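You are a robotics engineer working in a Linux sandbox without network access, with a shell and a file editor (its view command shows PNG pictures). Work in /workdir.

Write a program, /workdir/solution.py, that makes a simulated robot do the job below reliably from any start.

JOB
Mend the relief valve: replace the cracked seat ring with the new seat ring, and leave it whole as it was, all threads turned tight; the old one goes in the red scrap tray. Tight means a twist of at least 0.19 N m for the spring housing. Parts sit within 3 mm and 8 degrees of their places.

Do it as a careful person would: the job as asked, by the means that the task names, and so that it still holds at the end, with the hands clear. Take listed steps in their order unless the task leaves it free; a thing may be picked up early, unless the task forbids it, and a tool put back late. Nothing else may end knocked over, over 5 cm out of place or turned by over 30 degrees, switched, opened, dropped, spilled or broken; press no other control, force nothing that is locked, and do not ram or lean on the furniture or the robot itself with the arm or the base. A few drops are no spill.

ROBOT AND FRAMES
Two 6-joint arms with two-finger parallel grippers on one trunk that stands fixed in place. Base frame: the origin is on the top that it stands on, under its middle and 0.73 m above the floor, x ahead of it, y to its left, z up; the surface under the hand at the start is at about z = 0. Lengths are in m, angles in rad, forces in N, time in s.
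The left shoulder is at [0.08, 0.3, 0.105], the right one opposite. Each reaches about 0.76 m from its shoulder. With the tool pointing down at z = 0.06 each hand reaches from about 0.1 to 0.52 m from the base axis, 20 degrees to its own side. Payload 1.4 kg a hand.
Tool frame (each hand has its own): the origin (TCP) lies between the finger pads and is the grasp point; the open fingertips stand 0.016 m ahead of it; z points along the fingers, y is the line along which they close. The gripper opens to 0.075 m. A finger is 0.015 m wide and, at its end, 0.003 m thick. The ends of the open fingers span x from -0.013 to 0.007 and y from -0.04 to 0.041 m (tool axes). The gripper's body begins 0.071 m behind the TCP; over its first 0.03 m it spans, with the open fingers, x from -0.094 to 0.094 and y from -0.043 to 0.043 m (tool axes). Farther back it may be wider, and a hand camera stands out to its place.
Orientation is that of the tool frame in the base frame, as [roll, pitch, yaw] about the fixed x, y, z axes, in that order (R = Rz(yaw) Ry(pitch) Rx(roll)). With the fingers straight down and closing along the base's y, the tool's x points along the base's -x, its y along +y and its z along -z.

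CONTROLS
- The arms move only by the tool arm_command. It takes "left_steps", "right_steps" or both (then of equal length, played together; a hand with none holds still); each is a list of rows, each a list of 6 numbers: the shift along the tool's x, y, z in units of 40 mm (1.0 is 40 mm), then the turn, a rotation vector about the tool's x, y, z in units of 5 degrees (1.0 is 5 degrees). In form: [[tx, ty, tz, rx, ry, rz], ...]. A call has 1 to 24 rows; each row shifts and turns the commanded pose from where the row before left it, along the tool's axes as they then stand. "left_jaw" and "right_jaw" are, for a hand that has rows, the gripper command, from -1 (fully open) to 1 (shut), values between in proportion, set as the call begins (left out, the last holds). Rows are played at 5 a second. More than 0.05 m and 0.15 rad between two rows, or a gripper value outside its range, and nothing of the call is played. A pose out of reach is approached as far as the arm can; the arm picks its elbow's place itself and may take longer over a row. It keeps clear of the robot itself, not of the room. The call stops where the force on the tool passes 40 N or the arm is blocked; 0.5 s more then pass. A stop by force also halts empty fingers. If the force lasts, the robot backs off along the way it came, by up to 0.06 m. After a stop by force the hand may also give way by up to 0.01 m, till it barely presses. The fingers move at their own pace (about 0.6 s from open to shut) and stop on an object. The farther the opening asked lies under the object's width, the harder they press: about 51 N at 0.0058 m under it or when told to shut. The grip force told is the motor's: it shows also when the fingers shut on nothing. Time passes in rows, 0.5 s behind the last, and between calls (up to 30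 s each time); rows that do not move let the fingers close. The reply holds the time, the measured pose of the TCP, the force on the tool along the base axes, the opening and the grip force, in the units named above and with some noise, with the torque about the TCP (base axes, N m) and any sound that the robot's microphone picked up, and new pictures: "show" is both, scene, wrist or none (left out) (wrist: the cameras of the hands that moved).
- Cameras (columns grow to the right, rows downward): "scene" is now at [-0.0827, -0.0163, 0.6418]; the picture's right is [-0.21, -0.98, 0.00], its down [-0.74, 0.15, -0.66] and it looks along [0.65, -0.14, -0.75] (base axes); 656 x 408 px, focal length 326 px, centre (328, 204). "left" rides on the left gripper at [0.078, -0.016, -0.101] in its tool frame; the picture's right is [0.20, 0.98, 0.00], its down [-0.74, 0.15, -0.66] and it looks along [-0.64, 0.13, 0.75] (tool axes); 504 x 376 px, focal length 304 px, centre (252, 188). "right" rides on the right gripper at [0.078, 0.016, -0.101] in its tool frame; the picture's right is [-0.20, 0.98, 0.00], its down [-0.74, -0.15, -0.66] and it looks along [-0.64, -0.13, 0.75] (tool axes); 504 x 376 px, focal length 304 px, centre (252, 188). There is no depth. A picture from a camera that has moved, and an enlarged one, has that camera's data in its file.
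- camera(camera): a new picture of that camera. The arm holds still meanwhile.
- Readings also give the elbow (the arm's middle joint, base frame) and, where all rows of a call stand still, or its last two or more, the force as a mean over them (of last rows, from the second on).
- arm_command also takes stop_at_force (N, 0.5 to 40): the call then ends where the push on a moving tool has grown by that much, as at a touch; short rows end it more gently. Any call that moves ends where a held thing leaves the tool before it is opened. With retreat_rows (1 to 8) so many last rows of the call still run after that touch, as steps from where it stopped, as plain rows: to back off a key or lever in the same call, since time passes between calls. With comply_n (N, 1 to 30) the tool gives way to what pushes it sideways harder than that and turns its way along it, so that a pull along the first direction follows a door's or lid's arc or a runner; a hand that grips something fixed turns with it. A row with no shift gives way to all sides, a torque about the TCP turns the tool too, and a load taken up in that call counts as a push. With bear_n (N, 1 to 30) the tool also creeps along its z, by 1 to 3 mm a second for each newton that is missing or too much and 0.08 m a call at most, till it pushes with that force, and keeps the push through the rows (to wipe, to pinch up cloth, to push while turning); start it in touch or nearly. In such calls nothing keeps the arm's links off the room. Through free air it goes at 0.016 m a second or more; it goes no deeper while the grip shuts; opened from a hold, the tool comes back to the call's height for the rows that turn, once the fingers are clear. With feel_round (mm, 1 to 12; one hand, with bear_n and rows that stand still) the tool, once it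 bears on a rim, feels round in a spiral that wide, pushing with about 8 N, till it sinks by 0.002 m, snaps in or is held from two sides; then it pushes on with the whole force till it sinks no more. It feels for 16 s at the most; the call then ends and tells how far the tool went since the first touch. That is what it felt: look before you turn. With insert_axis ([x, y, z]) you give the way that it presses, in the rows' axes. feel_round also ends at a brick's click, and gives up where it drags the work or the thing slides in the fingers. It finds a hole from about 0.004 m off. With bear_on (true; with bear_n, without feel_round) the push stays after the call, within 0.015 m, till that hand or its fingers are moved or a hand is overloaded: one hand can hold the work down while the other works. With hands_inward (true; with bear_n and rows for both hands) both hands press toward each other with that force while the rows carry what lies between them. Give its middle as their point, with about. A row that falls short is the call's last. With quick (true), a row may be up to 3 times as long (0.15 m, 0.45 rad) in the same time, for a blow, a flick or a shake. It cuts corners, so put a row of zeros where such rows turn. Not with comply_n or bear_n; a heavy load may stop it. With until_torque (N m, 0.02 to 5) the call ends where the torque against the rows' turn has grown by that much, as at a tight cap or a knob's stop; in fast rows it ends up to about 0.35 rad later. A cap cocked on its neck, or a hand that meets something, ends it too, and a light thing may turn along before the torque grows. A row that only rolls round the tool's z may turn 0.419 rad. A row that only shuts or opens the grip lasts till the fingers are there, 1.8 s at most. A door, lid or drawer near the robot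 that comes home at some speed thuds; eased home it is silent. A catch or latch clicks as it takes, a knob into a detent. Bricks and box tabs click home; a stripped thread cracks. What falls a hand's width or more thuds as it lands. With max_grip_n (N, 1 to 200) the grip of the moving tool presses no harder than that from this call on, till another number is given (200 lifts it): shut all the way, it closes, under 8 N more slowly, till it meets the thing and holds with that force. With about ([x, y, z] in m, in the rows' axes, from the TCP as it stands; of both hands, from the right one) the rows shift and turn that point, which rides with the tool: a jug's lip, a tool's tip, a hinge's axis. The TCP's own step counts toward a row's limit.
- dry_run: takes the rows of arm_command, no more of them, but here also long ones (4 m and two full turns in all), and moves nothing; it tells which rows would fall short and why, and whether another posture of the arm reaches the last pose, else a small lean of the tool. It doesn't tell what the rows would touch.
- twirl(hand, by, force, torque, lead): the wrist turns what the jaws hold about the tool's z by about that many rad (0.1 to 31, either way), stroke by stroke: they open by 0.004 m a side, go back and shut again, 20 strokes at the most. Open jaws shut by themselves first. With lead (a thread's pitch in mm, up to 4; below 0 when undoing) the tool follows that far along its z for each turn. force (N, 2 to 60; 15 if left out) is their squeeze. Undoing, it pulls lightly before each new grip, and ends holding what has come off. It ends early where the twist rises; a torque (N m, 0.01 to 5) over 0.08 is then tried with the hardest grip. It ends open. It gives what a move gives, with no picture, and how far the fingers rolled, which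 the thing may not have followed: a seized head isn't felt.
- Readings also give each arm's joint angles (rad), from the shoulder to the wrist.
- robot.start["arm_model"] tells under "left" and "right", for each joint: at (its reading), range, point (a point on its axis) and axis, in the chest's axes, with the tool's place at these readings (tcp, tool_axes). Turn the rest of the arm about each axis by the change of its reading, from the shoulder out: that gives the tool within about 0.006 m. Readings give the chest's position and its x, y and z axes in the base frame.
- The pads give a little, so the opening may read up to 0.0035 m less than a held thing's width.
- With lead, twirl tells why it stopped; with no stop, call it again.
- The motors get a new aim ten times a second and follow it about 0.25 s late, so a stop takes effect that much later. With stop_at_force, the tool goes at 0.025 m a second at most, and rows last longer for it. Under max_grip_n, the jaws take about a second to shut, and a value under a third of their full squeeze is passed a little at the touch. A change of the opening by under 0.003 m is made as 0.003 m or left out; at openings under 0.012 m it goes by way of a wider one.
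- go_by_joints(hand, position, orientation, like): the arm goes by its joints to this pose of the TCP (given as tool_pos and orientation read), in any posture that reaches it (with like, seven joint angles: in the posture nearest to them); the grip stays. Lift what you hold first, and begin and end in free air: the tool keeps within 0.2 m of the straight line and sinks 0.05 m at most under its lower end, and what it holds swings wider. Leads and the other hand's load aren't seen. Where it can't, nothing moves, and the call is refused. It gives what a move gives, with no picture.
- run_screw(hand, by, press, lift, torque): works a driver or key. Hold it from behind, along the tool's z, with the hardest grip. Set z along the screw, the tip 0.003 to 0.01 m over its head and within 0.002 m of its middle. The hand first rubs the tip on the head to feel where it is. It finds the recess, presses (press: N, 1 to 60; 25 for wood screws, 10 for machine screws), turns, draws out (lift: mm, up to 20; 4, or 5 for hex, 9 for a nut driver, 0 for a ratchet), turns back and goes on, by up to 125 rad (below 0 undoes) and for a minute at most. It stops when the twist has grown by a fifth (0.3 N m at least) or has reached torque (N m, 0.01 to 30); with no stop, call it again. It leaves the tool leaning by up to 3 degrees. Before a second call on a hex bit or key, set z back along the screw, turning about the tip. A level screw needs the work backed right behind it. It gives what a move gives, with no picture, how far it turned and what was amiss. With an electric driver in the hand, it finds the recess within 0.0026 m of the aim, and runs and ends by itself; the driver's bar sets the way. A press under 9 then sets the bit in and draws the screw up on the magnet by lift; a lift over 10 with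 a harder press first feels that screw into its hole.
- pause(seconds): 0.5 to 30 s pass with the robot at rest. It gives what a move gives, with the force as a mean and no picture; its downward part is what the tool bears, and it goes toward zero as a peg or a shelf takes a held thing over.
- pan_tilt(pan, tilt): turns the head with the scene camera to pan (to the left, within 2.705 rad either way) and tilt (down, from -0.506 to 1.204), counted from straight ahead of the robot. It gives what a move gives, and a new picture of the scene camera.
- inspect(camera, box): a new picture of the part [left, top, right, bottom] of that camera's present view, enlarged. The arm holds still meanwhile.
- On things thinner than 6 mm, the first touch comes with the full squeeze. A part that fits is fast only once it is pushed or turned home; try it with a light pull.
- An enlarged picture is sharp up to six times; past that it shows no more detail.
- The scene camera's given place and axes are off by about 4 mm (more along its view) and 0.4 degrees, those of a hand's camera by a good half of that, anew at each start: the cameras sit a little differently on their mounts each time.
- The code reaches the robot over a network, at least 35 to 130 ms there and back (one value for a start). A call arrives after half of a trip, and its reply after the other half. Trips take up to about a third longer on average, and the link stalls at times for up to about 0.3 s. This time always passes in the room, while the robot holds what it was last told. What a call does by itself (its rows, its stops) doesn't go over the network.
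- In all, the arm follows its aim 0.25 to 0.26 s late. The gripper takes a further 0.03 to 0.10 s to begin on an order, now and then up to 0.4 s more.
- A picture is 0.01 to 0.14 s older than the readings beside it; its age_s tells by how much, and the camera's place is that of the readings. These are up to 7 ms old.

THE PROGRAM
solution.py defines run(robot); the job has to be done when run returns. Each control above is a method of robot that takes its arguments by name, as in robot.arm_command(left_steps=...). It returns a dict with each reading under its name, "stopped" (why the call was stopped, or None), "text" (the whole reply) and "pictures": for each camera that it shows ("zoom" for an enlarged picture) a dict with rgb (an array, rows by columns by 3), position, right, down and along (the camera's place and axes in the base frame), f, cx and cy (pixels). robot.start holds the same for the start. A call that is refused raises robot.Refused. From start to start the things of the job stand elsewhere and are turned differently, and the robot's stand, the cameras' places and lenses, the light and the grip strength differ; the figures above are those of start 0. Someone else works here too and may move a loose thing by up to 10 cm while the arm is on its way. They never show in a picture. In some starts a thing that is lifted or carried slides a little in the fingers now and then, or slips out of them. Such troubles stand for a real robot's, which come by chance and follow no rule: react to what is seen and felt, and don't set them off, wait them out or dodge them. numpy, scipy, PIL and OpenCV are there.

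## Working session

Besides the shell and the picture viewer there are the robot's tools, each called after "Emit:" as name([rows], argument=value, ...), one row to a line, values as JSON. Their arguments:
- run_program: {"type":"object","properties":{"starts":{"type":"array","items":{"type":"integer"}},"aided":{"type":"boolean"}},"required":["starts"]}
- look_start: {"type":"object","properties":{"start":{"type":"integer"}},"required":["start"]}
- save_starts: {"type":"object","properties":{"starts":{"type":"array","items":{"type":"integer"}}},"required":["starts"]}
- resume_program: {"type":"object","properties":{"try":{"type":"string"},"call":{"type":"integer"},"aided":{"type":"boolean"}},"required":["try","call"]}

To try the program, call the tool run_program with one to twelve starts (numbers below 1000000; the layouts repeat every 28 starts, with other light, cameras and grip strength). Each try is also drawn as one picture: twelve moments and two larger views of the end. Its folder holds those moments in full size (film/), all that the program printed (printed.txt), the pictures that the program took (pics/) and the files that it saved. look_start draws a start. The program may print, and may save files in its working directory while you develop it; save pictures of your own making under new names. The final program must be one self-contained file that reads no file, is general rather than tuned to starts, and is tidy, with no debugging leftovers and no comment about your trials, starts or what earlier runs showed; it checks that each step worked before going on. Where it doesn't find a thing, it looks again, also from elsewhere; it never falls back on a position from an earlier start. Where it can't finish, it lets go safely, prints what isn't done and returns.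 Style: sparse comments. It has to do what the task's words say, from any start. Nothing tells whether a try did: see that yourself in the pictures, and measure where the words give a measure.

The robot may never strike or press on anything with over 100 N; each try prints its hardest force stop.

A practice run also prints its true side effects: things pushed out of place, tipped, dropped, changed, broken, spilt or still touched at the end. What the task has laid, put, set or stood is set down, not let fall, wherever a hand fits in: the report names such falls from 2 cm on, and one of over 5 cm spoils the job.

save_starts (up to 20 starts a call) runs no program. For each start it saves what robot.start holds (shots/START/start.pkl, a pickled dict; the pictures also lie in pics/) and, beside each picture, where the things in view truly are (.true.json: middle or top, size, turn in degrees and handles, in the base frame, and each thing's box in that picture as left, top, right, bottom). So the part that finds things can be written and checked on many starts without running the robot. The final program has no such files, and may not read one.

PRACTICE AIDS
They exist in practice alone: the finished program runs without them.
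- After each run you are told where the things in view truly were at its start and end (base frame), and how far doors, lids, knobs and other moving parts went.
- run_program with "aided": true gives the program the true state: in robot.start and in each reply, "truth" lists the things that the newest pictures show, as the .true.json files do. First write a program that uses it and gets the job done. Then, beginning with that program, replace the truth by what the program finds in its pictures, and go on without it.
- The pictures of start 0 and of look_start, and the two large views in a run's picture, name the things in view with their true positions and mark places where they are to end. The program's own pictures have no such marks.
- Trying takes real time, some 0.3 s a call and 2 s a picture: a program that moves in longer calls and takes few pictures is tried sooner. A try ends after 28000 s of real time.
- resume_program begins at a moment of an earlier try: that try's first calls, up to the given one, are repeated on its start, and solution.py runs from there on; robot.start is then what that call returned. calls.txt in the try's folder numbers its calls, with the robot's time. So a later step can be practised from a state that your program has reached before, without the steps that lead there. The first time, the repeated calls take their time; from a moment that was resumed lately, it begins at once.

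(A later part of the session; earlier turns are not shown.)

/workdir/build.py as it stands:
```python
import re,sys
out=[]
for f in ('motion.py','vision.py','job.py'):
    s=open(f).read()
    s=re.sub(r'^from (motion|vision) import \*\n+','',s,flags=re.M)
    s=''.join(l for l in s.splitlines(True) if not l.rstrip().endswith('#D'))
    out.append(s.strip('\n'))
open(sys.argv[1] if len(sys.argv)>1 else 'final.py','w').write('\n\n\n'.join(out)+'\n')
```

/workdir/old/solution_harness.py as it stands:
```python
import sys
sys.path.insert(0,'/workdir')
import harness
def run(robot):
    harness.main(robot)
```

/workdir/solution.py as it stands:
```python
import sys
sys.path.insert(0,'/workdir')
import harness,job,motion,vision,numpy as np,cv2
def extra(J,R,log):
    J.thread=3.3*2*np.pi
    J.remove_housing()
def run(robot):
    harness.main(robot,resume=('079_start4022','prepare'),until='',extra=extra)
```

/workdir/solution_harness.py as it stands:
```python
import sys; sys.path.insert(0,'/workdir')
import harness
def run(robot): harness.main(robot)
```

```bash
cd /workdir && d=$(ls -d runs/*_start4022 | tail -1); echo $d; cut -c1-200 $d/log.txt
```

```text
runs/084_start4022
[24 29]   fit001 reach_housing.s sup 0.96 [-0.1  1.7  0.4  4.2 -1.1  0.1]
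[29 42] stroke -0.70 -> 2.15 (2.15) Mz -0.11 op 43.7
[33 57] stroke -0.70 -> 2.15 (2.15) Mz -0.06 op 44.6
[37 71] stroke -0.70 -> 2.15 (2.15) Mz -0.09 op 44.0
[41 85] stroke -0.70 -> 2.16 (2.15) Mz -0.13 op 44.3
[45 100] stroke -0.70 -> 2.15 (2.15) Mz -0.02 op 44.6
[49 114] stroke -0.70 -> 2.15 (2.15) Mz -0.13 op 43.2
[53 128] stroke -0.70 -> 2.16 (2.15) Mz -0.08 op 44.8
[57 139] stroke -0.70 -> 0.08 (0.08) Mz -0.16 op 43.5
[62 146]   fit002 see_held sup 0.86 [-0.7 -1.   0.9  4.1 -8.6 -0. ]
[62 146] held [31.44  0.26 69.4 ] axis [-0.42  0.   -0.91] op 44.8
[64 148]   fit003 see_held sup 0.87 [  1.1   0.5  -0.4  13.1 -12.6   0.1]
[64 148] held [30.13  0.29 69.99] axis [-0.41  0.   -0.91] op 44.8
[64 148] lift risen 1.1 slid [ -1.31   0.03   0.59   0.21 -18.74   0.89] op 44.8
[64 148] hand rose 1.123745304957402
[70 153]   fit004 reach_housing.s sup 0.97 [ 0.5 -0.9  0.4 -0.2 -0.9 -1.9]
[75 166] stroke -0.70 -> 2.15 (2.15) Mz -0.15 op 44.8
[80 173]   fit005 see_held sup 0.86 [ 0.2 -1.2  0.5  5.6 -4.6 -0.1]
[80 173] held [30.87 -0.36 69.92] axis [-0.42  0.01 -0.91] op 43.5
[82 175]   fit006 see_held sup 0.89 [  1.3   0.4  -0.3  11.6 -12.5  -0.2]
[82 175] held [29.73 -0.36 70.53] axis [-0.41  0.01 -0.91] op 43.2
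[82 175] lift risen 0.9 slid [ -1.14  -0.     0.61   0.52 -16.46   0.21] op 43.2
[82 175] hand rose 1.041868906091592
[88 180]   fit007 reach_housing.s sup 0.95 [-0.8  0.3 -0.1 -0.4  0.4  1.6]
[93 194] stroke -0.70 -> 2.15 (2.15) Mz -0.11 op 43.5
[100 203]   fit008 see_held sup 0.85 [-0.2 -0.8  0.5  8.3 -3.4 -0. ]
[100 203] held [33.57  0.39 71.53] axis [-0.43 -0.   -0.9 ] op 44.8
[102 205]   fit009 see_held sup 0.88 [ 0.3 -0.3  0.1  2.2  0.2  0. ]
[102 205] held [33.61  0.5  71.31] axis [-0.43 -0.   -0.9 ] op 44.8
[102 205] lift risen 13.9 slid [ 0.04  0.11 -0.21 -2.16 -0.38  0.71] op 44.8
[106 209]   fit010 see_held sup 0.87 [ 0.4 -0.7 -0.3 -2.   3.   0. ]
[106 209] held [33.7   0.55 71.4 ] axis [-0.43 -0.   -0.9 ] op 44.8
[106 209] choose [ 0.33 -0.26  0.  ] swing 0.00 lean 0.45 merit 3.0
[106 209] choose [0.13 0.11 0.  ] swing 0.20 lean 0.45 merit 3.0
[106 209] choose [ 0.38 -0.26  0.  ] swing 0.00 lean 0.45 merit 3.0
[106 209] choose [0.09 0.1  0.  ] swing 0.40 lean 0.45 merit 1.2
[106 209] choose [ 0.34 -0.3   0.  ] swing 0.00 lean 0.45 merit 3.0
[106 209] choose [ 0.41 -0.29  0.  ] swing 0.00 lean 0.45 merit 3.0
[110 214]   fit011 see_held sup 0.89 [ 0.1 -0.3 -0.5 -1.4 -2.   0. ]
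[110 214] held [33.74  0.51 71.23] axis [-0.43 -0.   -0.9 ] op 44.8
[116 221]   fit012 park_housing sup 0.93 [ 0.3 -0.1 -1.8  0.   0.   0. ]
[118 224] left offsets [ 27.47  -6.39  -4.64 -25.67  14.78 -10.63] shift [-4.06 -2.04 -0.38]
[118 224] right offsets [ -8.53   0.34  19.29  45.67 -31.37 -91.77] shift [12.83 -1.33  0.64]
[118 224] end
```

```bash
cd /workdir && python build.py solution.py && wc -l solution.py && awk 'length>120' solution.py | wc -l && python -m pyflakes solution.py; grep -n "print(" solution.py; cp solution.py old/solution_085.py
```

```text
1561 solution.py
0
1208:                print(slip)
1559:            print(f"Stopped: {trouble}. Not done: {'; '.join(text for _, text in STEPS[done:])}.")
1561:    print("The relief valve is mended.")
python3.13: No module named pyflakes
```

Emit:
run_program(starts=[4028,4029,4030,4031,4032,4033,4034,4035,4036,4037,4038,4039])

```text
start 4028: the program ran to its end; ended at 571 s after 336 calls; force stops 0; side effects: none; picture: runs/085_start4028/film.png
truly, at the start (base frame, m): new seat ring middle [0.24, -0.07, 0.006], turned -138.0 degrees; spring housing middle [0.33, -0.02, 0.097], turned -90.0 degrees; scrap top [0.324, -0.229, 0.004], turned 126.0 degrees; red scrap tray middle [0.324, -0.229, 0.018], turned 126.0 degrees; small parts board middle [0.34, 0.2, 0.015], turned -90.0 degrees; hex key set middle [0.54, 0.4, 0.014], turned -80.0 degrees; spring clamp middle [0.369, 0.5, 0.012], turned -20.0 degrees; ear defenders middle [0.42, -0.51, 0.041], turned -78.0 degrees; relief valve leaflet middle [0.6, -0.049, 0.133], turned -86.0 degrees
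truly, at the end (base frame, m): spring housing middle [0.33, -0.02, 0.097], turned -91.0 degrees; cracked seat ring middle [0.324, -0.228, 0.01], turned -123.0 degrees; scrap top [0.324, -0.229, 0.004], turned 126.0 degrees; red scrap tray middle [0.324, -0.229, 0.018], turned 126.0 degrees; small parts board middle [0.34, 0.2, 0.015], turned -90.0 degrees; ear defenders middle [0.42, -0.51, 0.041], turned -78.0 degrees; spring clamp middle [0.369, 0.5, 0.012], turned -20.0 degrees; hex key set middle [0.54, 0.4, 0.014], turned -80.0 degrees; relief valve leaflet middle [0.6, -0.049, 0.133], turned -86.0 degrees
The relief valve is mended.

start 4029: the program ran to its end; ended at 574 s after 331 calls; force stops 0; side effects: none; picture: runs/085_start4029/film.png
truly, at the start (base frame, m): new seat ring middle [0.231, 0.088, 0.006], turned -81.0 degrees; spring housing middle [0.33, 0.18, 0.097], turned -90.0 degrees; scrap top [0.249, -0.084, 0.004], turned -74.0 degrees; ear defenders middle [0.42, -0.31, 0.041], turned -78.0 degrees; small parts board middle [0.34, 0.4, 0.015], turned -90.0 degrees; relief valve leaflet middle [0.572, 0.092, 0.133], turned -93.0 degrees; red scrap tray middle [0.249, -0.084, 0.018], turned -74.0 degrees; hex key set middle [0.54, 0.6, 0.014], turned -80.0 degrees; spring clamp middle [0.369, 0.7, 0.012], turned -20.0 degrees
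truly, at the end (base frame, m): spring housing middle [0.33, 0.18, 0.097], turned -91.0 degrees; cracked seat ring middle [0.256, -0.084, 0.01], turned -128.0 degrees; scrap top [0.249, -0.084, 0.004], turned -74.0 degrees; ear defenders middle [0.42, -0.31, 0.041], turned -78.0 degrees; small parts board middle [0.34, 0.4, 0.015], turned -90.0 degrees; red scrap tray middle [0.249, -0.084, 0.018], turned -74.0 degrees; spring clamp middle [0.369, 0.7, 0.012], turned -20.0 degrees; hex key set middle [0.54, 0.6, 0.014], turned -80.0 degrees; relief valve leaflet middle [0.572, 0.092, 0.133], turned -93.0 degrees
The relief valve is mended.

start 4030: the program ran to its end; ended at 589 s after 345 calls; force stops 0; side effects: none; picture: runs/085_start4030/film.png
truly, at the start (base frame, m): spring housing middle [0.33, -0.02, 0.097], turned -90.0 degrees; scrap top [0.323, -0.255, 0.004], turned -117.0 degrees; red scrap tray middle [0.323, -0.255, 0.018], turned -117.0 degrees; small parts board middle [0.34, 0.2, 0.015], turned -90.0 degrees; hex key set middle [0.54, 0.4, 0.014], turned -80.0 degrees; spring clamp middle [0.369, 0.5, 0.012], turned -20.0 degrees; ear defenders middle [0.42, -0.51, 0.041], turned -78.0 degrees; relief valve leaflet middle [0.624, 0.027, 0.133], turned -89.0 degrees; air silencer middle [0.35, 0.705, 0.044], turned -90.0 degrees; wheel valve middle [0.261, 0.713, 0.045], turned -98.0 degrees
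truly, at the end (base frame, m): spring housing middle [0.33, -0.02, 0.097], turned -91.0 degrees; cracked seat ring middle [0.328, -0.253, 0.01], turned -127.0 degrees; scrap top [0.323, -0.255, 0.004], turned -117.0 degrees; red scrap tray middle [0.323, -0.255, 0.018], turned -117.0 degrees; small parts board middle [0.34, 0.2, 0.015], turned -90.0 degrees; ear defenders middle [0.42, -0.51, 0.041], turned -78.0 degrees; spring clamp middle [0.369, 0.5, 0.012], turned -20.0 degrees; hex key set middle [0.54, 0.4, 0.014], turned -80.0 degrees; relief valve leaflet middle [0.624, 0.027, 0.133], turned -89.0 degrees
the spring housing slipped out of the fingers
The relief valve is mended.

start 4031: the program ran to its end; ended at 573 s after 335 calls; force stops 0; side effects: none; picture: runs/085_start4031/film.png
truly, at the start (base frame, m): new seat ring middle [0.257, 0.035, 0.006], turned -170.0 degrees; spring housing middle [0.33, 0.18, 0.097], turned -90.0 degrees; scrap top [0.281, -0.084, 0.004], turned -75.0 degrees; ear defenders middle [0.42, -0.31, 0.041], turned -78.0 degrees; small parts board middle [0.34, 0.4, 0.015], turned -90.0 degrees; relief valve leaflet middle [0.565, 0.151, 0.133], turned -100.0 degrees; red scrap tray middle [0.281, -0.084, 0.018], turned -75.0 degrees; hex key set middle [0.54, 0.6, 0.014], turned -80.0 degrees; spring clamp middle [0.369, 0.7, 0.012], turned -20.0 degrees
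truly, at the end (base frame, m): spring housing middle [0.33, 0.18, 0.097], turned -91.0 degrees; cracked seat ring middle [0.283, -0.081, 0.01], turned -129.0 degrees; scrap top [0.281, -0.084, 0.004], turned -75.0 degrees; ear defenders middle [0.42, -0.31, 0.041], turned -78.0 degrees; small parts board middle [0.34, 0.4, 0.015], turned -90.0 degrees; red scrap tray middle [0.281, -0.084, 0.018], turned -75.0 degrees; spring clamp middle [0.369, 0.7, 0.012], turned -20.0 degrees; hex key set middle [0.54, 0.6, 0.014], turned -80.0 degrees; relief valve leaflet middle [0.565, 0.151, 0.133], turned -100.0 degrees
The relief valve is mended.

start 4032: the program ran to its end; ended at 641 s after 374 calls; force stops 0; side effects: none; picture: runs/085_start4032/film.png
truly, at the start (base frame, m): spring housing middle [0.33, -0.02, 0.097], turned -90.0 degrees; scrap top [0.259, -0.209, 0.004], turned -99.0 degrees; small parts board middle [0.34, 0.2, 0.015], turned -90.0 degrees; red scrap tray middle [0.259, -0.209, 0.018], turned -99.0 degrees; hex key set middle [0.54, 0.4, 0.014], turned -80.0 degrees; spring clamp middle [0.369, 0.5, 0.012], turned -20.0 degrees; ear defenders middle [0.42, -0.51, 0.041], turned -78.0 degrees; relief valve leaflet middle [0.572, -0.092, 0.133], turned -87.0 degrees
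truly, at the end (base frame, m): spring housing middle [0.33, -0.02, 0.097], turned -89.0 degrees; cracked seat ring middle [0.259, -0.208, 0.01], turned -111.0 degrees; scrap top [0.259, -0.209, 0.004], turned -99.0 degrees; small parts board middle [0.34, 0.2, 0.015], turned -90.0 degrees; ear defenders middle [0.42, -0.51, 0.041], turned -78.0 degrees; red scrap tray middle [0.259, -0.209, 0.018], turned -99.0 degrees; spring clamp middle [0.369, 0.5, 0.012], turned -20.0 degrees; hex key set middle [0.54, 0.4, 0.014], turned -80.0 degrees; relief valve leaflet middle [0.572, -0.092, 0.133], turned -87.0 degrees
the spring housing slipped out of the fingers
The relief valve is mended.

start 4033: the program ran to its end; ended at 616 s after 361 calls; force stops 0; side effects: none; picture: runs/085_start4033/film.png
truly, at the start (base frame, m): new seat ring middle [0.235, 0.106, 0.006], turned 126.0 degrees; spring housing middle [0.33, 0.18, 0.097], turned -90.0 degrees; scrap top [0.329, -0.14, 0.004], turned -97.0 degrees; ear defenders middle [0.42, -0.31, 0.041], turned -78.0 degrees; small parts board middle [0.34, 0.4, 0.015], turned -90.0 degrees; red scrap tray middle [0.329, -0.14, 0.018], turned -97.0 degrees; relief valve leaflet middle [0.56, 0.105, 0.133], turned -101.0 degrees; hex key set middle [0.54, 0.6, 0.014], turned -80.0 degrees; spring clamp middle [0.369, 0.7, 0.012], turned -20.0 degrees
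truly, at the end (base frame, m): spring housing middle [0.33, 0.18, 0.097], turned -91.0 degrees; cracked seat ring middle [0.333, -0.14, 0.01], turned -127.0 degrees; scrap top [0.33, -0.141, 0.004], turned -97.0 degrees; ear defenders middle [0.42, -0.31, 0.041], turned -78.0 degrees; small parts board middle [0.34, 0.4, 0.015], turned -90.0 degrees; red scrap tray middle [0.33, -0.141, 0.018], turned -97.0 degrees; spring clamp middle [0.369, 0.7, 0.012], turned -20.0 degrees; hex key set middle [0.54, 0.6, 0.014], turned -80.0 degrees; relief valve leaflet middle [0.56, 0.105, 0.133], turned -101.0 degrees
The relief valve is mended.

start 4034: the program ran to its end; ended at 596 s after 326 calls; force stops 0; side effects: none; picture: runs/085_start4034/film.png
truly, at the start (base frame, m): new seat ring middle [0.237, -0.038, 0.006], turned -57.0 degrees; spring housing middle [0.33, -0.02, 0.097], turned -90.0 degrees; scrap top [0.356, -0.222, 0.004], turned -104.0 degrees; red scrap tray middle [0.356, -0.222, 0.018], turned -104.0 degrees; small parts board middle [0.34, 0.2, 0.015], turned -90.0 degrees; hex key set middle [0.54, 0.4, 0.014], turned -80.0 degrees; spring clamp middle [0.369, 0.5, 0.012], turned -20.0 degrees; ear defenders middle [0.42, -0.51, 0.041], turned -78.0 degrees; relief valve leaflet middle [0.592, -0.131, 0.133], turned -91.0 degrees
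truly, at the end (base frame, m): spring housing middle [0.33, -0.02, 0.097], turned -91.0 degrees; cracked seat ring middle [0.356, -0.223, 0.01], turned -122.0 degrees; scrap top [0.356, -0.222, 0.004], turned -104.0 degrees; red scrap tray middle [0.356, -0.222, 0.018], turned -104.0 degrees; small parts board middle [0.34, 0.2, 0.015], turned -90.0 degrees; ear defenders middle [0.42, -0.51, 0.041], turned -78.0 degrees; spring clamp middle [0.369, 0.5, 0.012], turned -20.0 degrees; hex key set middle [0.54, 0.4, 0.014], turned -80.0 degrees; relief valve leaflet middle [0.592, -0.131, 0.133], turned -91.0 degrees
The relief valve is mended.

start 4035: the program ran to its end; ended at 582 s after 356 calls; force stops 0; side effects: none; picture: runs/085_start4035/film.png
truly, at the start (base frame, m): new seat ring middle [0.262, 0.027, 0.006], turned 68.0 degrees; spring housing middle [0.33, 0.18, 0.097], turned -90.0 degrees; scrap top [0.372, -0.132, 0.004], turned -67.0 degrees; ear defenders middle [0.42, -0.31, 0.041], turned -78.0 degrees; small parts board middle [0.34, 0.4, 0.015], turned -90.0 degrees; red scrap tray middle [0.372, -0.132, 0.018], turned -67.0 degrees; relief valve leaflet middle [0.604, 0.085, 0.133], turned -85.0 degrees; hex key set middle [0.54, 0.6, 0.014], turned -80.0 degrees; spring clamp middle [0.369, 0.7, 0.012], turned -20.0 degrees
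truly, at the end (base frame, m): valve poppet middle [0.331, 0.18, 0.101], turned -89.0 degrees; spring plate middle [0.331, 0.18, 0.086], turned -90.0 degrees; spring housing middle [0.33, 0.18, 0.097], turned -90.0 degrees; cracked seat ring middle [0.377, -0.135, 0.01], turned -117.0 degrees; scrap top [0.373, -0.133, 0.004], turned -67.0 degrees; ear defenders middle [0.42, -0.31, 0.041], turned -78.0 degrees; small parts board middle [0.34, 0.4, 0.015], turned -90.0 degrees; red scrap tray middle [0.373, -0.133, 0.018], turned -67.0 degrees; spring clamp middle [0.369, 0.7, 0.012], turned -20.0 degrees; hex key set middle [0.54, 0.6, 0.014], turned -80.0 degrees
The relief valve is mended.

start 4036: the program ran to its end; ended at 645 s after 351 calls; force stops 0; side effects: none; picture: runs/085_start4036/film.png
truly, at the start (base frame, m): new seat ring middle [0.229, 0.007, 0.006], turned -173.0 degrees; spring housing middle [0.33, -0.02, 0.097], turned -90.0 degrees; scrap top [0.288, -0.186, 0.004], turned 7.0 degrees; small parts board middle [0.34, 0.2, 0.015], turned -90.0 degrees; red scrap tray middle [0.288, -0.186, 0.018], turned 7.0 degrees; hex key set middle [0.54, 0.4, 0.014], turned -80.0 degrees; spring clamp middle [0.369, 0.5, 0.012], turned -20.0 degrees; ear defenders middle [0.42, -0.51, 0.041], turned -78.0 degrees; relief valve leaflet middle [0.612, -0.145, 0.133], turned -94.0 degrees; air silencer middle [0.35, 0.705, 0.044], turned -90.0 degrees; wheel valve middle [0.261, 0.713, 0.045], turned -98.0 degrees
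truly, at the end (base frame, m): spring housing middle [0.33, -0.02, 0.097], turned -91.0 degrees; cracked seat ring middle [0.289, -0.186, 0.01], turned -110.0 degrees; scrap top [0.288, -0.186, 0.004], turned 7.0 degrees; small parts board middle [0.34, 0.2, 0.015], turned -90.0 degrees; ear defenders middle [0.42, -0.51, 0.041], turned -78.0 degrees; red scrap tray middle [0.288, -0.186, 0.018], turned 7.0 degrees; spring clamp middle [0.369, 0.5, 0.012], turned -20.0 degrees; hex key set middle [0.54, 0.4, 0.014], turned -80.0 degrees; relief valve leaflet middle [0.612, -0.145, 0.133], turned -94.0 degrees
The relief valve is mended.

start 4037: the program ran to its end; ended at 669 s after 425 calls; force stops 0; side effects: none; picture: runs/085_start4037/film.png
truly, at the start (base frame, m): new seat ring middle [0.251, -0.111, 0.006], turned 75.0 degrees; spring housing middle [0.33, -0.02, 0.097], turned -90.0 degrees; scrap top [0.317, -0.221, 0.004], turned -87.0 degrees; small parts board middle [0.34, 0.2, 0.015], turned -90.0 degrees; red scrap tray middle [0.317, -0.221, 0.018], turned -87.0 degrees; hex key set middle [0.54, 0.4, 0.014], turned -80.0 degrees; spring clamp middle [0.369, 0.5, 0.012], turned -20.0 degrees; ear defenders middle [0.42, -0.51, 0.041], turned -78.0 degrees; relief valve leaflet middle [0.549, 0.003, 0.133], turned -89.0 degrees
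truly, at the end (base frame, m): spring housing middle [0.33, -0.02, 0.097], turned -91.0 degrees; cracked seat ring middle [0.318, -0.222, 0.01], turned -119.0 degrees; scrap top [0.317, -0.221, 0.004], turned -87.0 degrees; red scrap tray middle [0.317, -0.221, 0.018], turned -87.0 degrees; small parts board middle [0.34, 0.2, 0.015], turned -90.0 degrees; ear defenders middle [0.42, -0.51, 0.041], turned -78.0 degrees; spring clamp middle [0.369, 0.5, 0.012], turned -20.0 degrees; hex key set middle [0.54, 0.4, 0.014], turned -80.0 degrees; relief valve leaflet middle [0.549, 0.003, 0.133], turned -89.0 degrees
The relief valve is mended.

start 4038: the program ran to its end; ended at 632 s after 376 calls; force stops 0; side effects: none; picture: runs/085_start4038/film.png
truly, at the start (base frame, m): new seat ring middle [0.227, 0.238, 0.006], turned -133.0 degrees; spring housing middle [0.33, 0.18, 0.097], turned -90.0 degrees; scrap top [0.343, -0.117, 0.004], turned -64.0 degrees; ear defenders middle [0.42, -0.31, 0.041], turned -78.0 degrees; small parts board middle [0.34, 0.4, 0.015], turned -90.0 degrees; red scrap tray middle [0.343, -0.117, 0.018], turned -64.0 degrees; relief valve leaflet middle [0.592, 0.071, 0.133], turned -99.0 degrees; hex key set middle [0.54, 0.6, 0.014], turned -80.0 degrees; spring clamp middle [0.369, 0.7, 0.012], turned -20.0 degrees
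truly, at the end (base frame, m): valve poppet middle [0.331, 0.18, 0.101], turned -92.0 degrees; spring housing middle [0.33, 0.18, 0.097], turned -90.0 degrees; cracked seat ring middle [0.343, -0.113, 0.01], turned -124.0 degrees; scrap top [0.343, -0.117, 0.004], turned -64.0 degrees; ear defenders middle [0.42, -0.31, 0.041], turned -78.0 degrees; small parts board middle [0.34, 0.4, 0.015], turned -90.0 degrees; red scrap tray middle [0.343, -0.117, 0.018], turned -64.0 degrees; spring clamp middle [0.369, 0.7, 0.012], turned -20.0 degrees; hex key set middle [0.54, 0.6, 0.014], turned -80.0 degrees
The relief valve is mended.

start 4039: the program ran to its end; ended at 582 s after 337 calls; force stops 0; side effects: none; picture: runs/085_start4039/film.png
truly, at the start (base frame, m): new seat ring middle [0.325, -0.016, 0.006], turned 150.0 degrees; spring housing middle [0.33, 0.18, 0.097], turned -90.0 degrees; scrap top [0.283, -0.127, 0.004], turned -95.0 degrees; ear defenders middle [0.42, -0.31, 0.041], turned -78.0 degrees; small parts board middle [0.34, 0.4, 0.015], turned -90.0 degrees; red scrap tray middle [0.283, -0.127, 0.018], turned -95.0 degrees; relief valve leaflet middle [0.581, 0.047, 0.133], turned -80.0 degrees; hex key set middle [0.54, 0.6, 0.014], turned -80.0 degrees; spring clamp middle [0.369, 0.7, 0.012], turned -20.0 degrees
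truly, at the end (base frame, m): spring housing middle [0.33, 0.18, 0.097], turned -90.0 degrees; cracked seat ring middle [0.286, -0.126, 0.01], turned -130.0 degrees; scrap top [0.283, -0.127, 0.004], turned -95.0 degrees; ear defenders middle [0.42, -0.31, 0.041], turned -78.0 degrees; small parts board middle [0.34, 0.4, 0.015], turned -90.0 degrees; red scrap tray middle [0.283, -0.127, 0.018], turned -95.0 degrees; spring clamp middle [0.369, 0.7, 0.012], turned -20.0 degrees; hex key set middle [0.54, 0.6, 0.014], turned -80.0 degrees; relief valve leaflet middle [0.581, 0.047, 0.133], turned -80.0 degrees
The relief valve is mended.
```

View /workdir/runs/085_start4035/film.png

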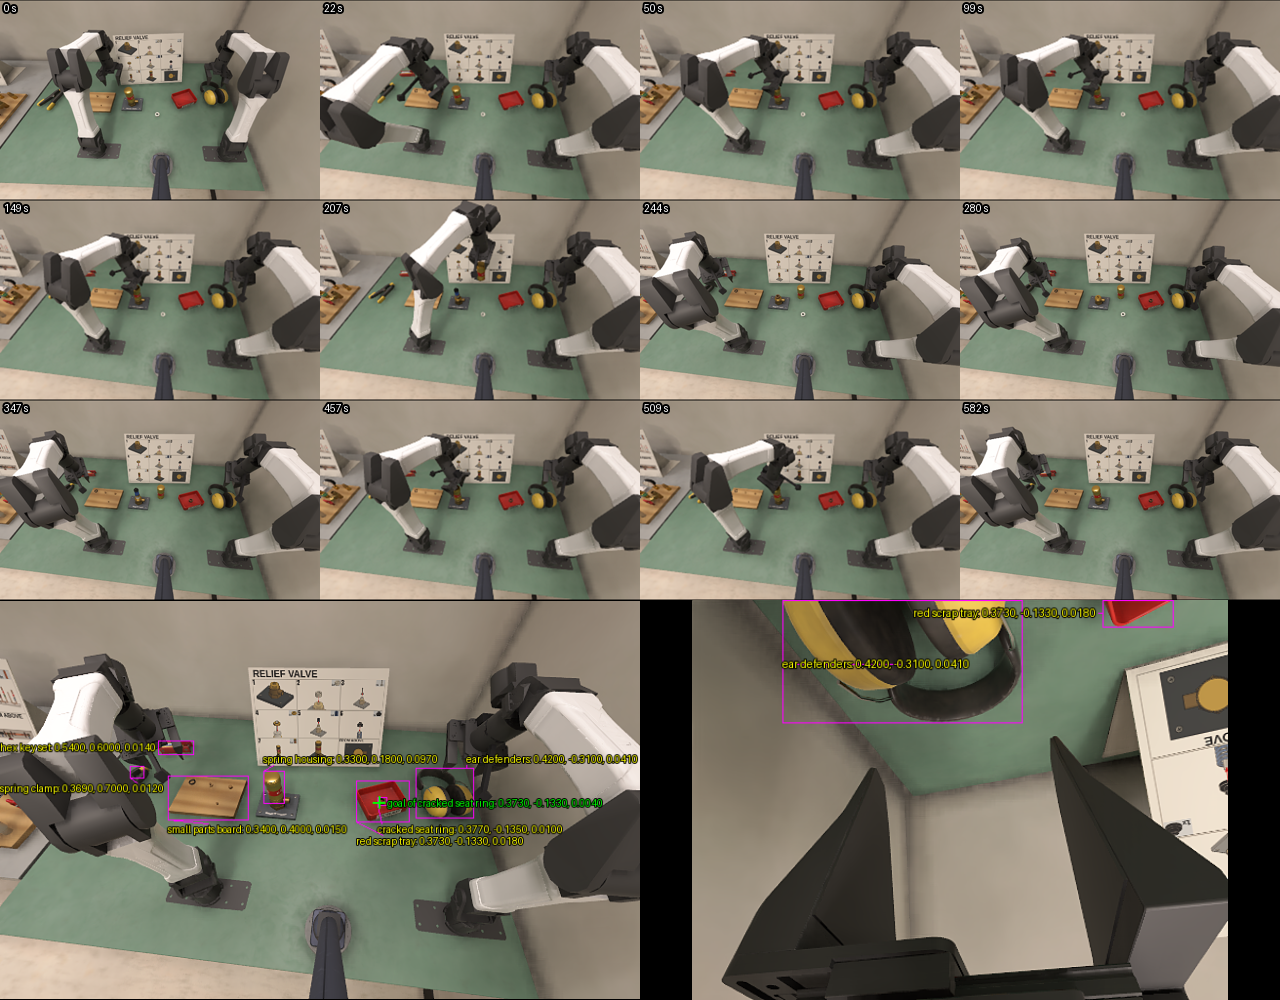

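```bash
cd /workdir; for s in 4030 4032; do echo == $s; cat runs/085_start$s/printed.txt; ls runs/085_start$s/pics | grep png | tr '\n' ' '; echo; done; grep -rh -A6 '"valve poppet"' shots/*/pics/*.true.json 2>/dev/null | head -12
```

```text
== 4030
the spring housing slipped out of the fingers
The relief valve is mended.
000_left.png 000_right.png 000_scene.png 001_scene.png 002_zoom.png 003_zoom.png 006_zoom.png 010_scene.png 011_scene.png 012_zoom.png 013_zoom.png 014_zoom.png 015_zoom.png 017_zoom.png 020_zoom.png 024_zoom.png 026_zoom.png 029_zoom.png 031_zoom.png 102_zoom.png 104_zoom.png 109_zoom.png 113_zoom.png 119_zoom.png 123_scene.png 126_zoom.png 127_zoom.png 129_zoom.png 138_zoom.png 139_zoom.png 141_zoom.png 143_zoom.png 146_scene.png 147_scene.png 148_scene.png 151_zoom.png 153_zoom.png 157_zoom.png 158_zoom.png 160_zoom.png 165_right.png 172_scene.png 174_scene.png 175_zoom.png 177_scene.png 180_zoom.png 182_zoom.png 184_zoom.png 190_zoom.png 193_zoom.png 197_zoom.png 198_zoom.png 200_zoom.png 201_zoom.png 204_zoom.png 205_zoom.png 207_zoom.png 208_zoom.png 212_zoom.png 218_zoom.png 219_zoom.png 221_zoom.png 222_zoom.png 226_zoom.png 227_zoom.png 229_zoom.png 230_zoom.png 234_zoom.png 240_scene.png 241_zoom.png 243_scene.png 246_zoom.png 248_zoom.png 250_zoom.png 254_zoom.png 256_zoom.png 267_zoom.png 269_scene.png 270_zoom.png 272_scene.png 275_zoom.png 277_zoom.png 279_zoom.png 282_zoom.png 284_zoom.png 286_zoom.png 288_zoom.png 289_zoom.png 291_zoom.png 295_zoom.png 296_zoom.png 298_zoom.png 299_zoom.png 301_zoom.png 302_zoom.png 304_zoom.png 305_zoom.png 307_zoom.png 308_zoom.png 310_zoom.png 311_zoom.png 317_zoom.png 318_zoom.png 320_zoom.png 321_zoom.png 329_zoom.png 386_zoom.png 
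== 4032
the spring housing slipped out of the fingers
The relief valve is mended.
000_left.png 000_right.png 000_scene.png 001_scene.png 002_zoom.png 003_zoom.png 006_zoom.png 010_scene.png 011_scene.png 012_zoom.png 013_zoom.png 014_zoom.png 015_zoom.png 017_zoom.png 020_zoom.png 024_zoom.png 026_zoom.png 029_zoom.png 031_zoom.png 106_zoom.png 108_zoom.png 112_zoom.png 117_zoom.png 123_zoom.png 126_scene.png 129_zoom.png 130_zoom.png 132_zoom.png 136_zoom.png 137_zoom.png 140_zoom.png 142_zoom.png 145_scene.png 146_scene.png 147_scene.png 150_zoom.png 152_zoom.png 163_zoom.png 164_zoom.png 166_zoom.png 170_right.png 178_scene.png 180_scene.png 181_zoom.png 182_zoom.png 183_zoom.png 184_zoom.png 186_right.png 187_zoom.png 189_scene.png 192_zoom.png 194_zoom.png 196_zoom.png 199_zoom.png 201_zoom.png 206_zoom.png 207_zoom.png 209_zoom.png 210_zoom.png 212_zoom.png 213_zoom.png 217_zoom.png 223_zoom.png 224_zoom.png 226_zoom.png 227_zoom.png 242_zoom.png 243_zoom.png 251_zoom.png 252_zoom.png 254_zoom.png 255_zoom.png 259_zoom.png 264_scene.png 265_zoom.png 267_scene.png 270_zoom.png 272_zoom.png 274_zoom.png 277_zoom.png 279_zoom.png 290_zoom.png 292_scene.png 293_zoom.png 295_scene.png 298_zoom.png 300_zoom.png 302_zoom.png 306_zoom.png 308_zoom.png 310_zoom.png 312_zoom.png 313_zoom.png 315_zoom.png 319_zoom.png 320_zoom.png 322_zoom.png 323_zoom.png 325_zoom.png 326_zoom.png 328_zoom.png 329_zoom.png 331_zoom.png 332_zoom.png 334_zoom.png 335_zoom.png 338_zoom.png 339_zoom.png 341_zoom.png 342_zoom.png 350_zoom.png 416_zoom.png 
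```

```bash
cd /workdir && python - <<'E'
import cv2,numpy as np
rows=[]
for s,l in (('4030',['254_zoom','256_zoom','267_zoom','269_scene','270_zoom']),('4032',['277_zoom','279_zoom','290_zoom','292_scene','293_zoom'])):
    rows.append(np.hstack([cv2.resize(cv2.imread('runs/085_start%s/pics/%s.png'%(s,n)),(384,280)) for n in l]))
cv2.imwrite('tmp/m.png',np.vstack(rows))
E
sed -n 252,268p runs/085_start4030/calls.txt | tr '\n' ';'; echo; sed -n 275,291p runs/085_start4032/calls.txt | tr '\n' ';'
```

```text
252 363.7 s inspect;253 365.9 s arm_command;254 365.9 s inspect;255 367.9 s arm_command;256 367.9 s inspect;257 368.0 s inspect;258 369.2 s arm_command;259 369.2 s inspect;260 372.3 s arm_command;261 373.3 s arm_command;262 373.3 s inspect;263 373.5 s inspect;264 374.9 s arm_command;265 374.9 s inspect;266 375.1 s inspect;267 376.7 s arm_command;268 376.8 s inspect;
275 398.1 s inspect;276 400.2 s arm_command;277 400.3 s inspect;278 402.1 s arm_command;279 402.2 s inspect;280 402.4 s inspect;281 403.2 s arm_command;282 403.2 s inspect;283 406.1 s arm_command;284 407.1 s arm_command;285 407.2 s inspect;286 407.4 s inspect;287 408.8 s arm_command;288 408.9 s inspect;289 409.1 s inspect;290 410.7 s arm_command;291 410.8 s inspect;
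```

View /workdir/tmp/m.png

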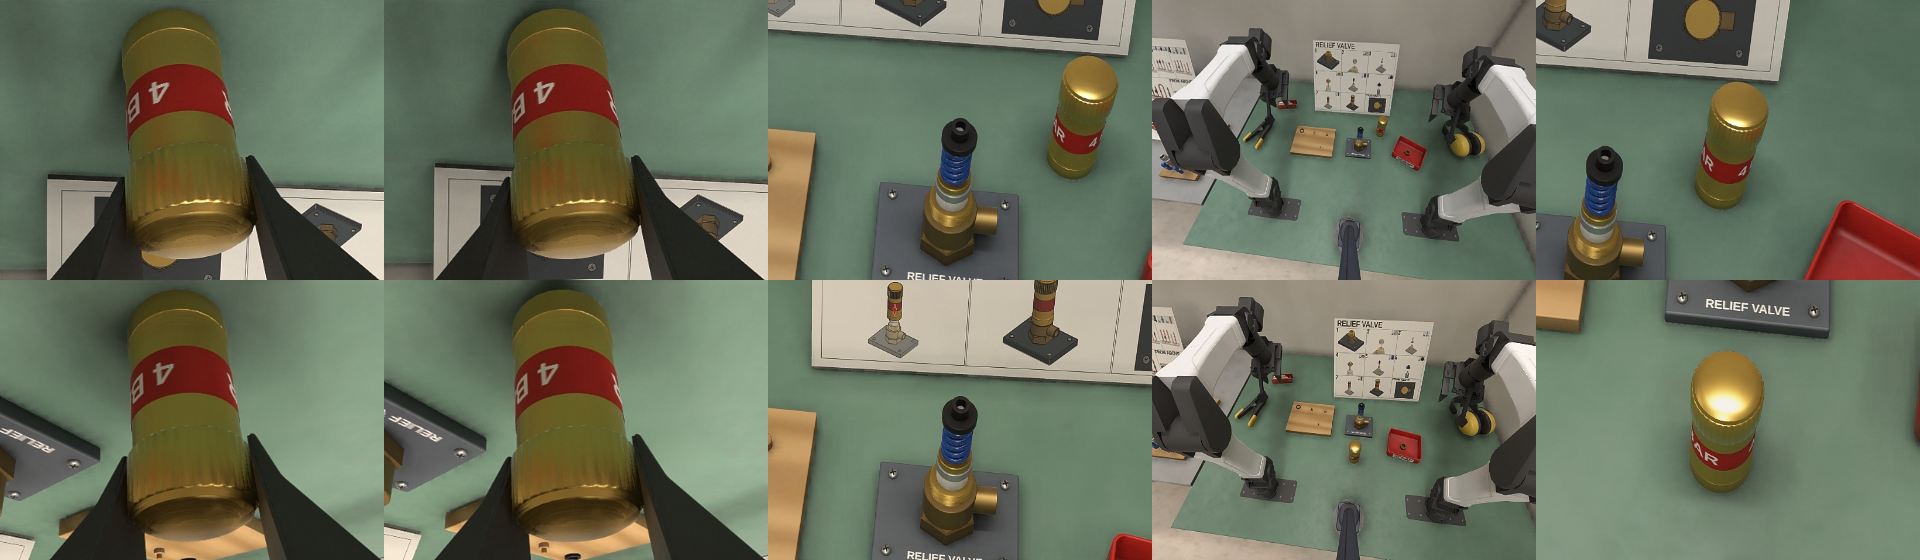

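```bash
cd /workdir && cp solution_harness.py solution.py && cat ev.sh
```

```text
for d in runs/$1_start*; do echo "-- $d"; grep "NOTE\|SOUND\|STOP\|DROP\|righting\|Trouble:\|slipped\|Error\| end\|does not\|lies beside" $d/log.txt | grep -v "torque grew\|raise " | sed 's/; the commanded.*//' | cut -c1-170 | awk '{k=$3$4$5$6} k!=p{print} {p=k}'; done
```

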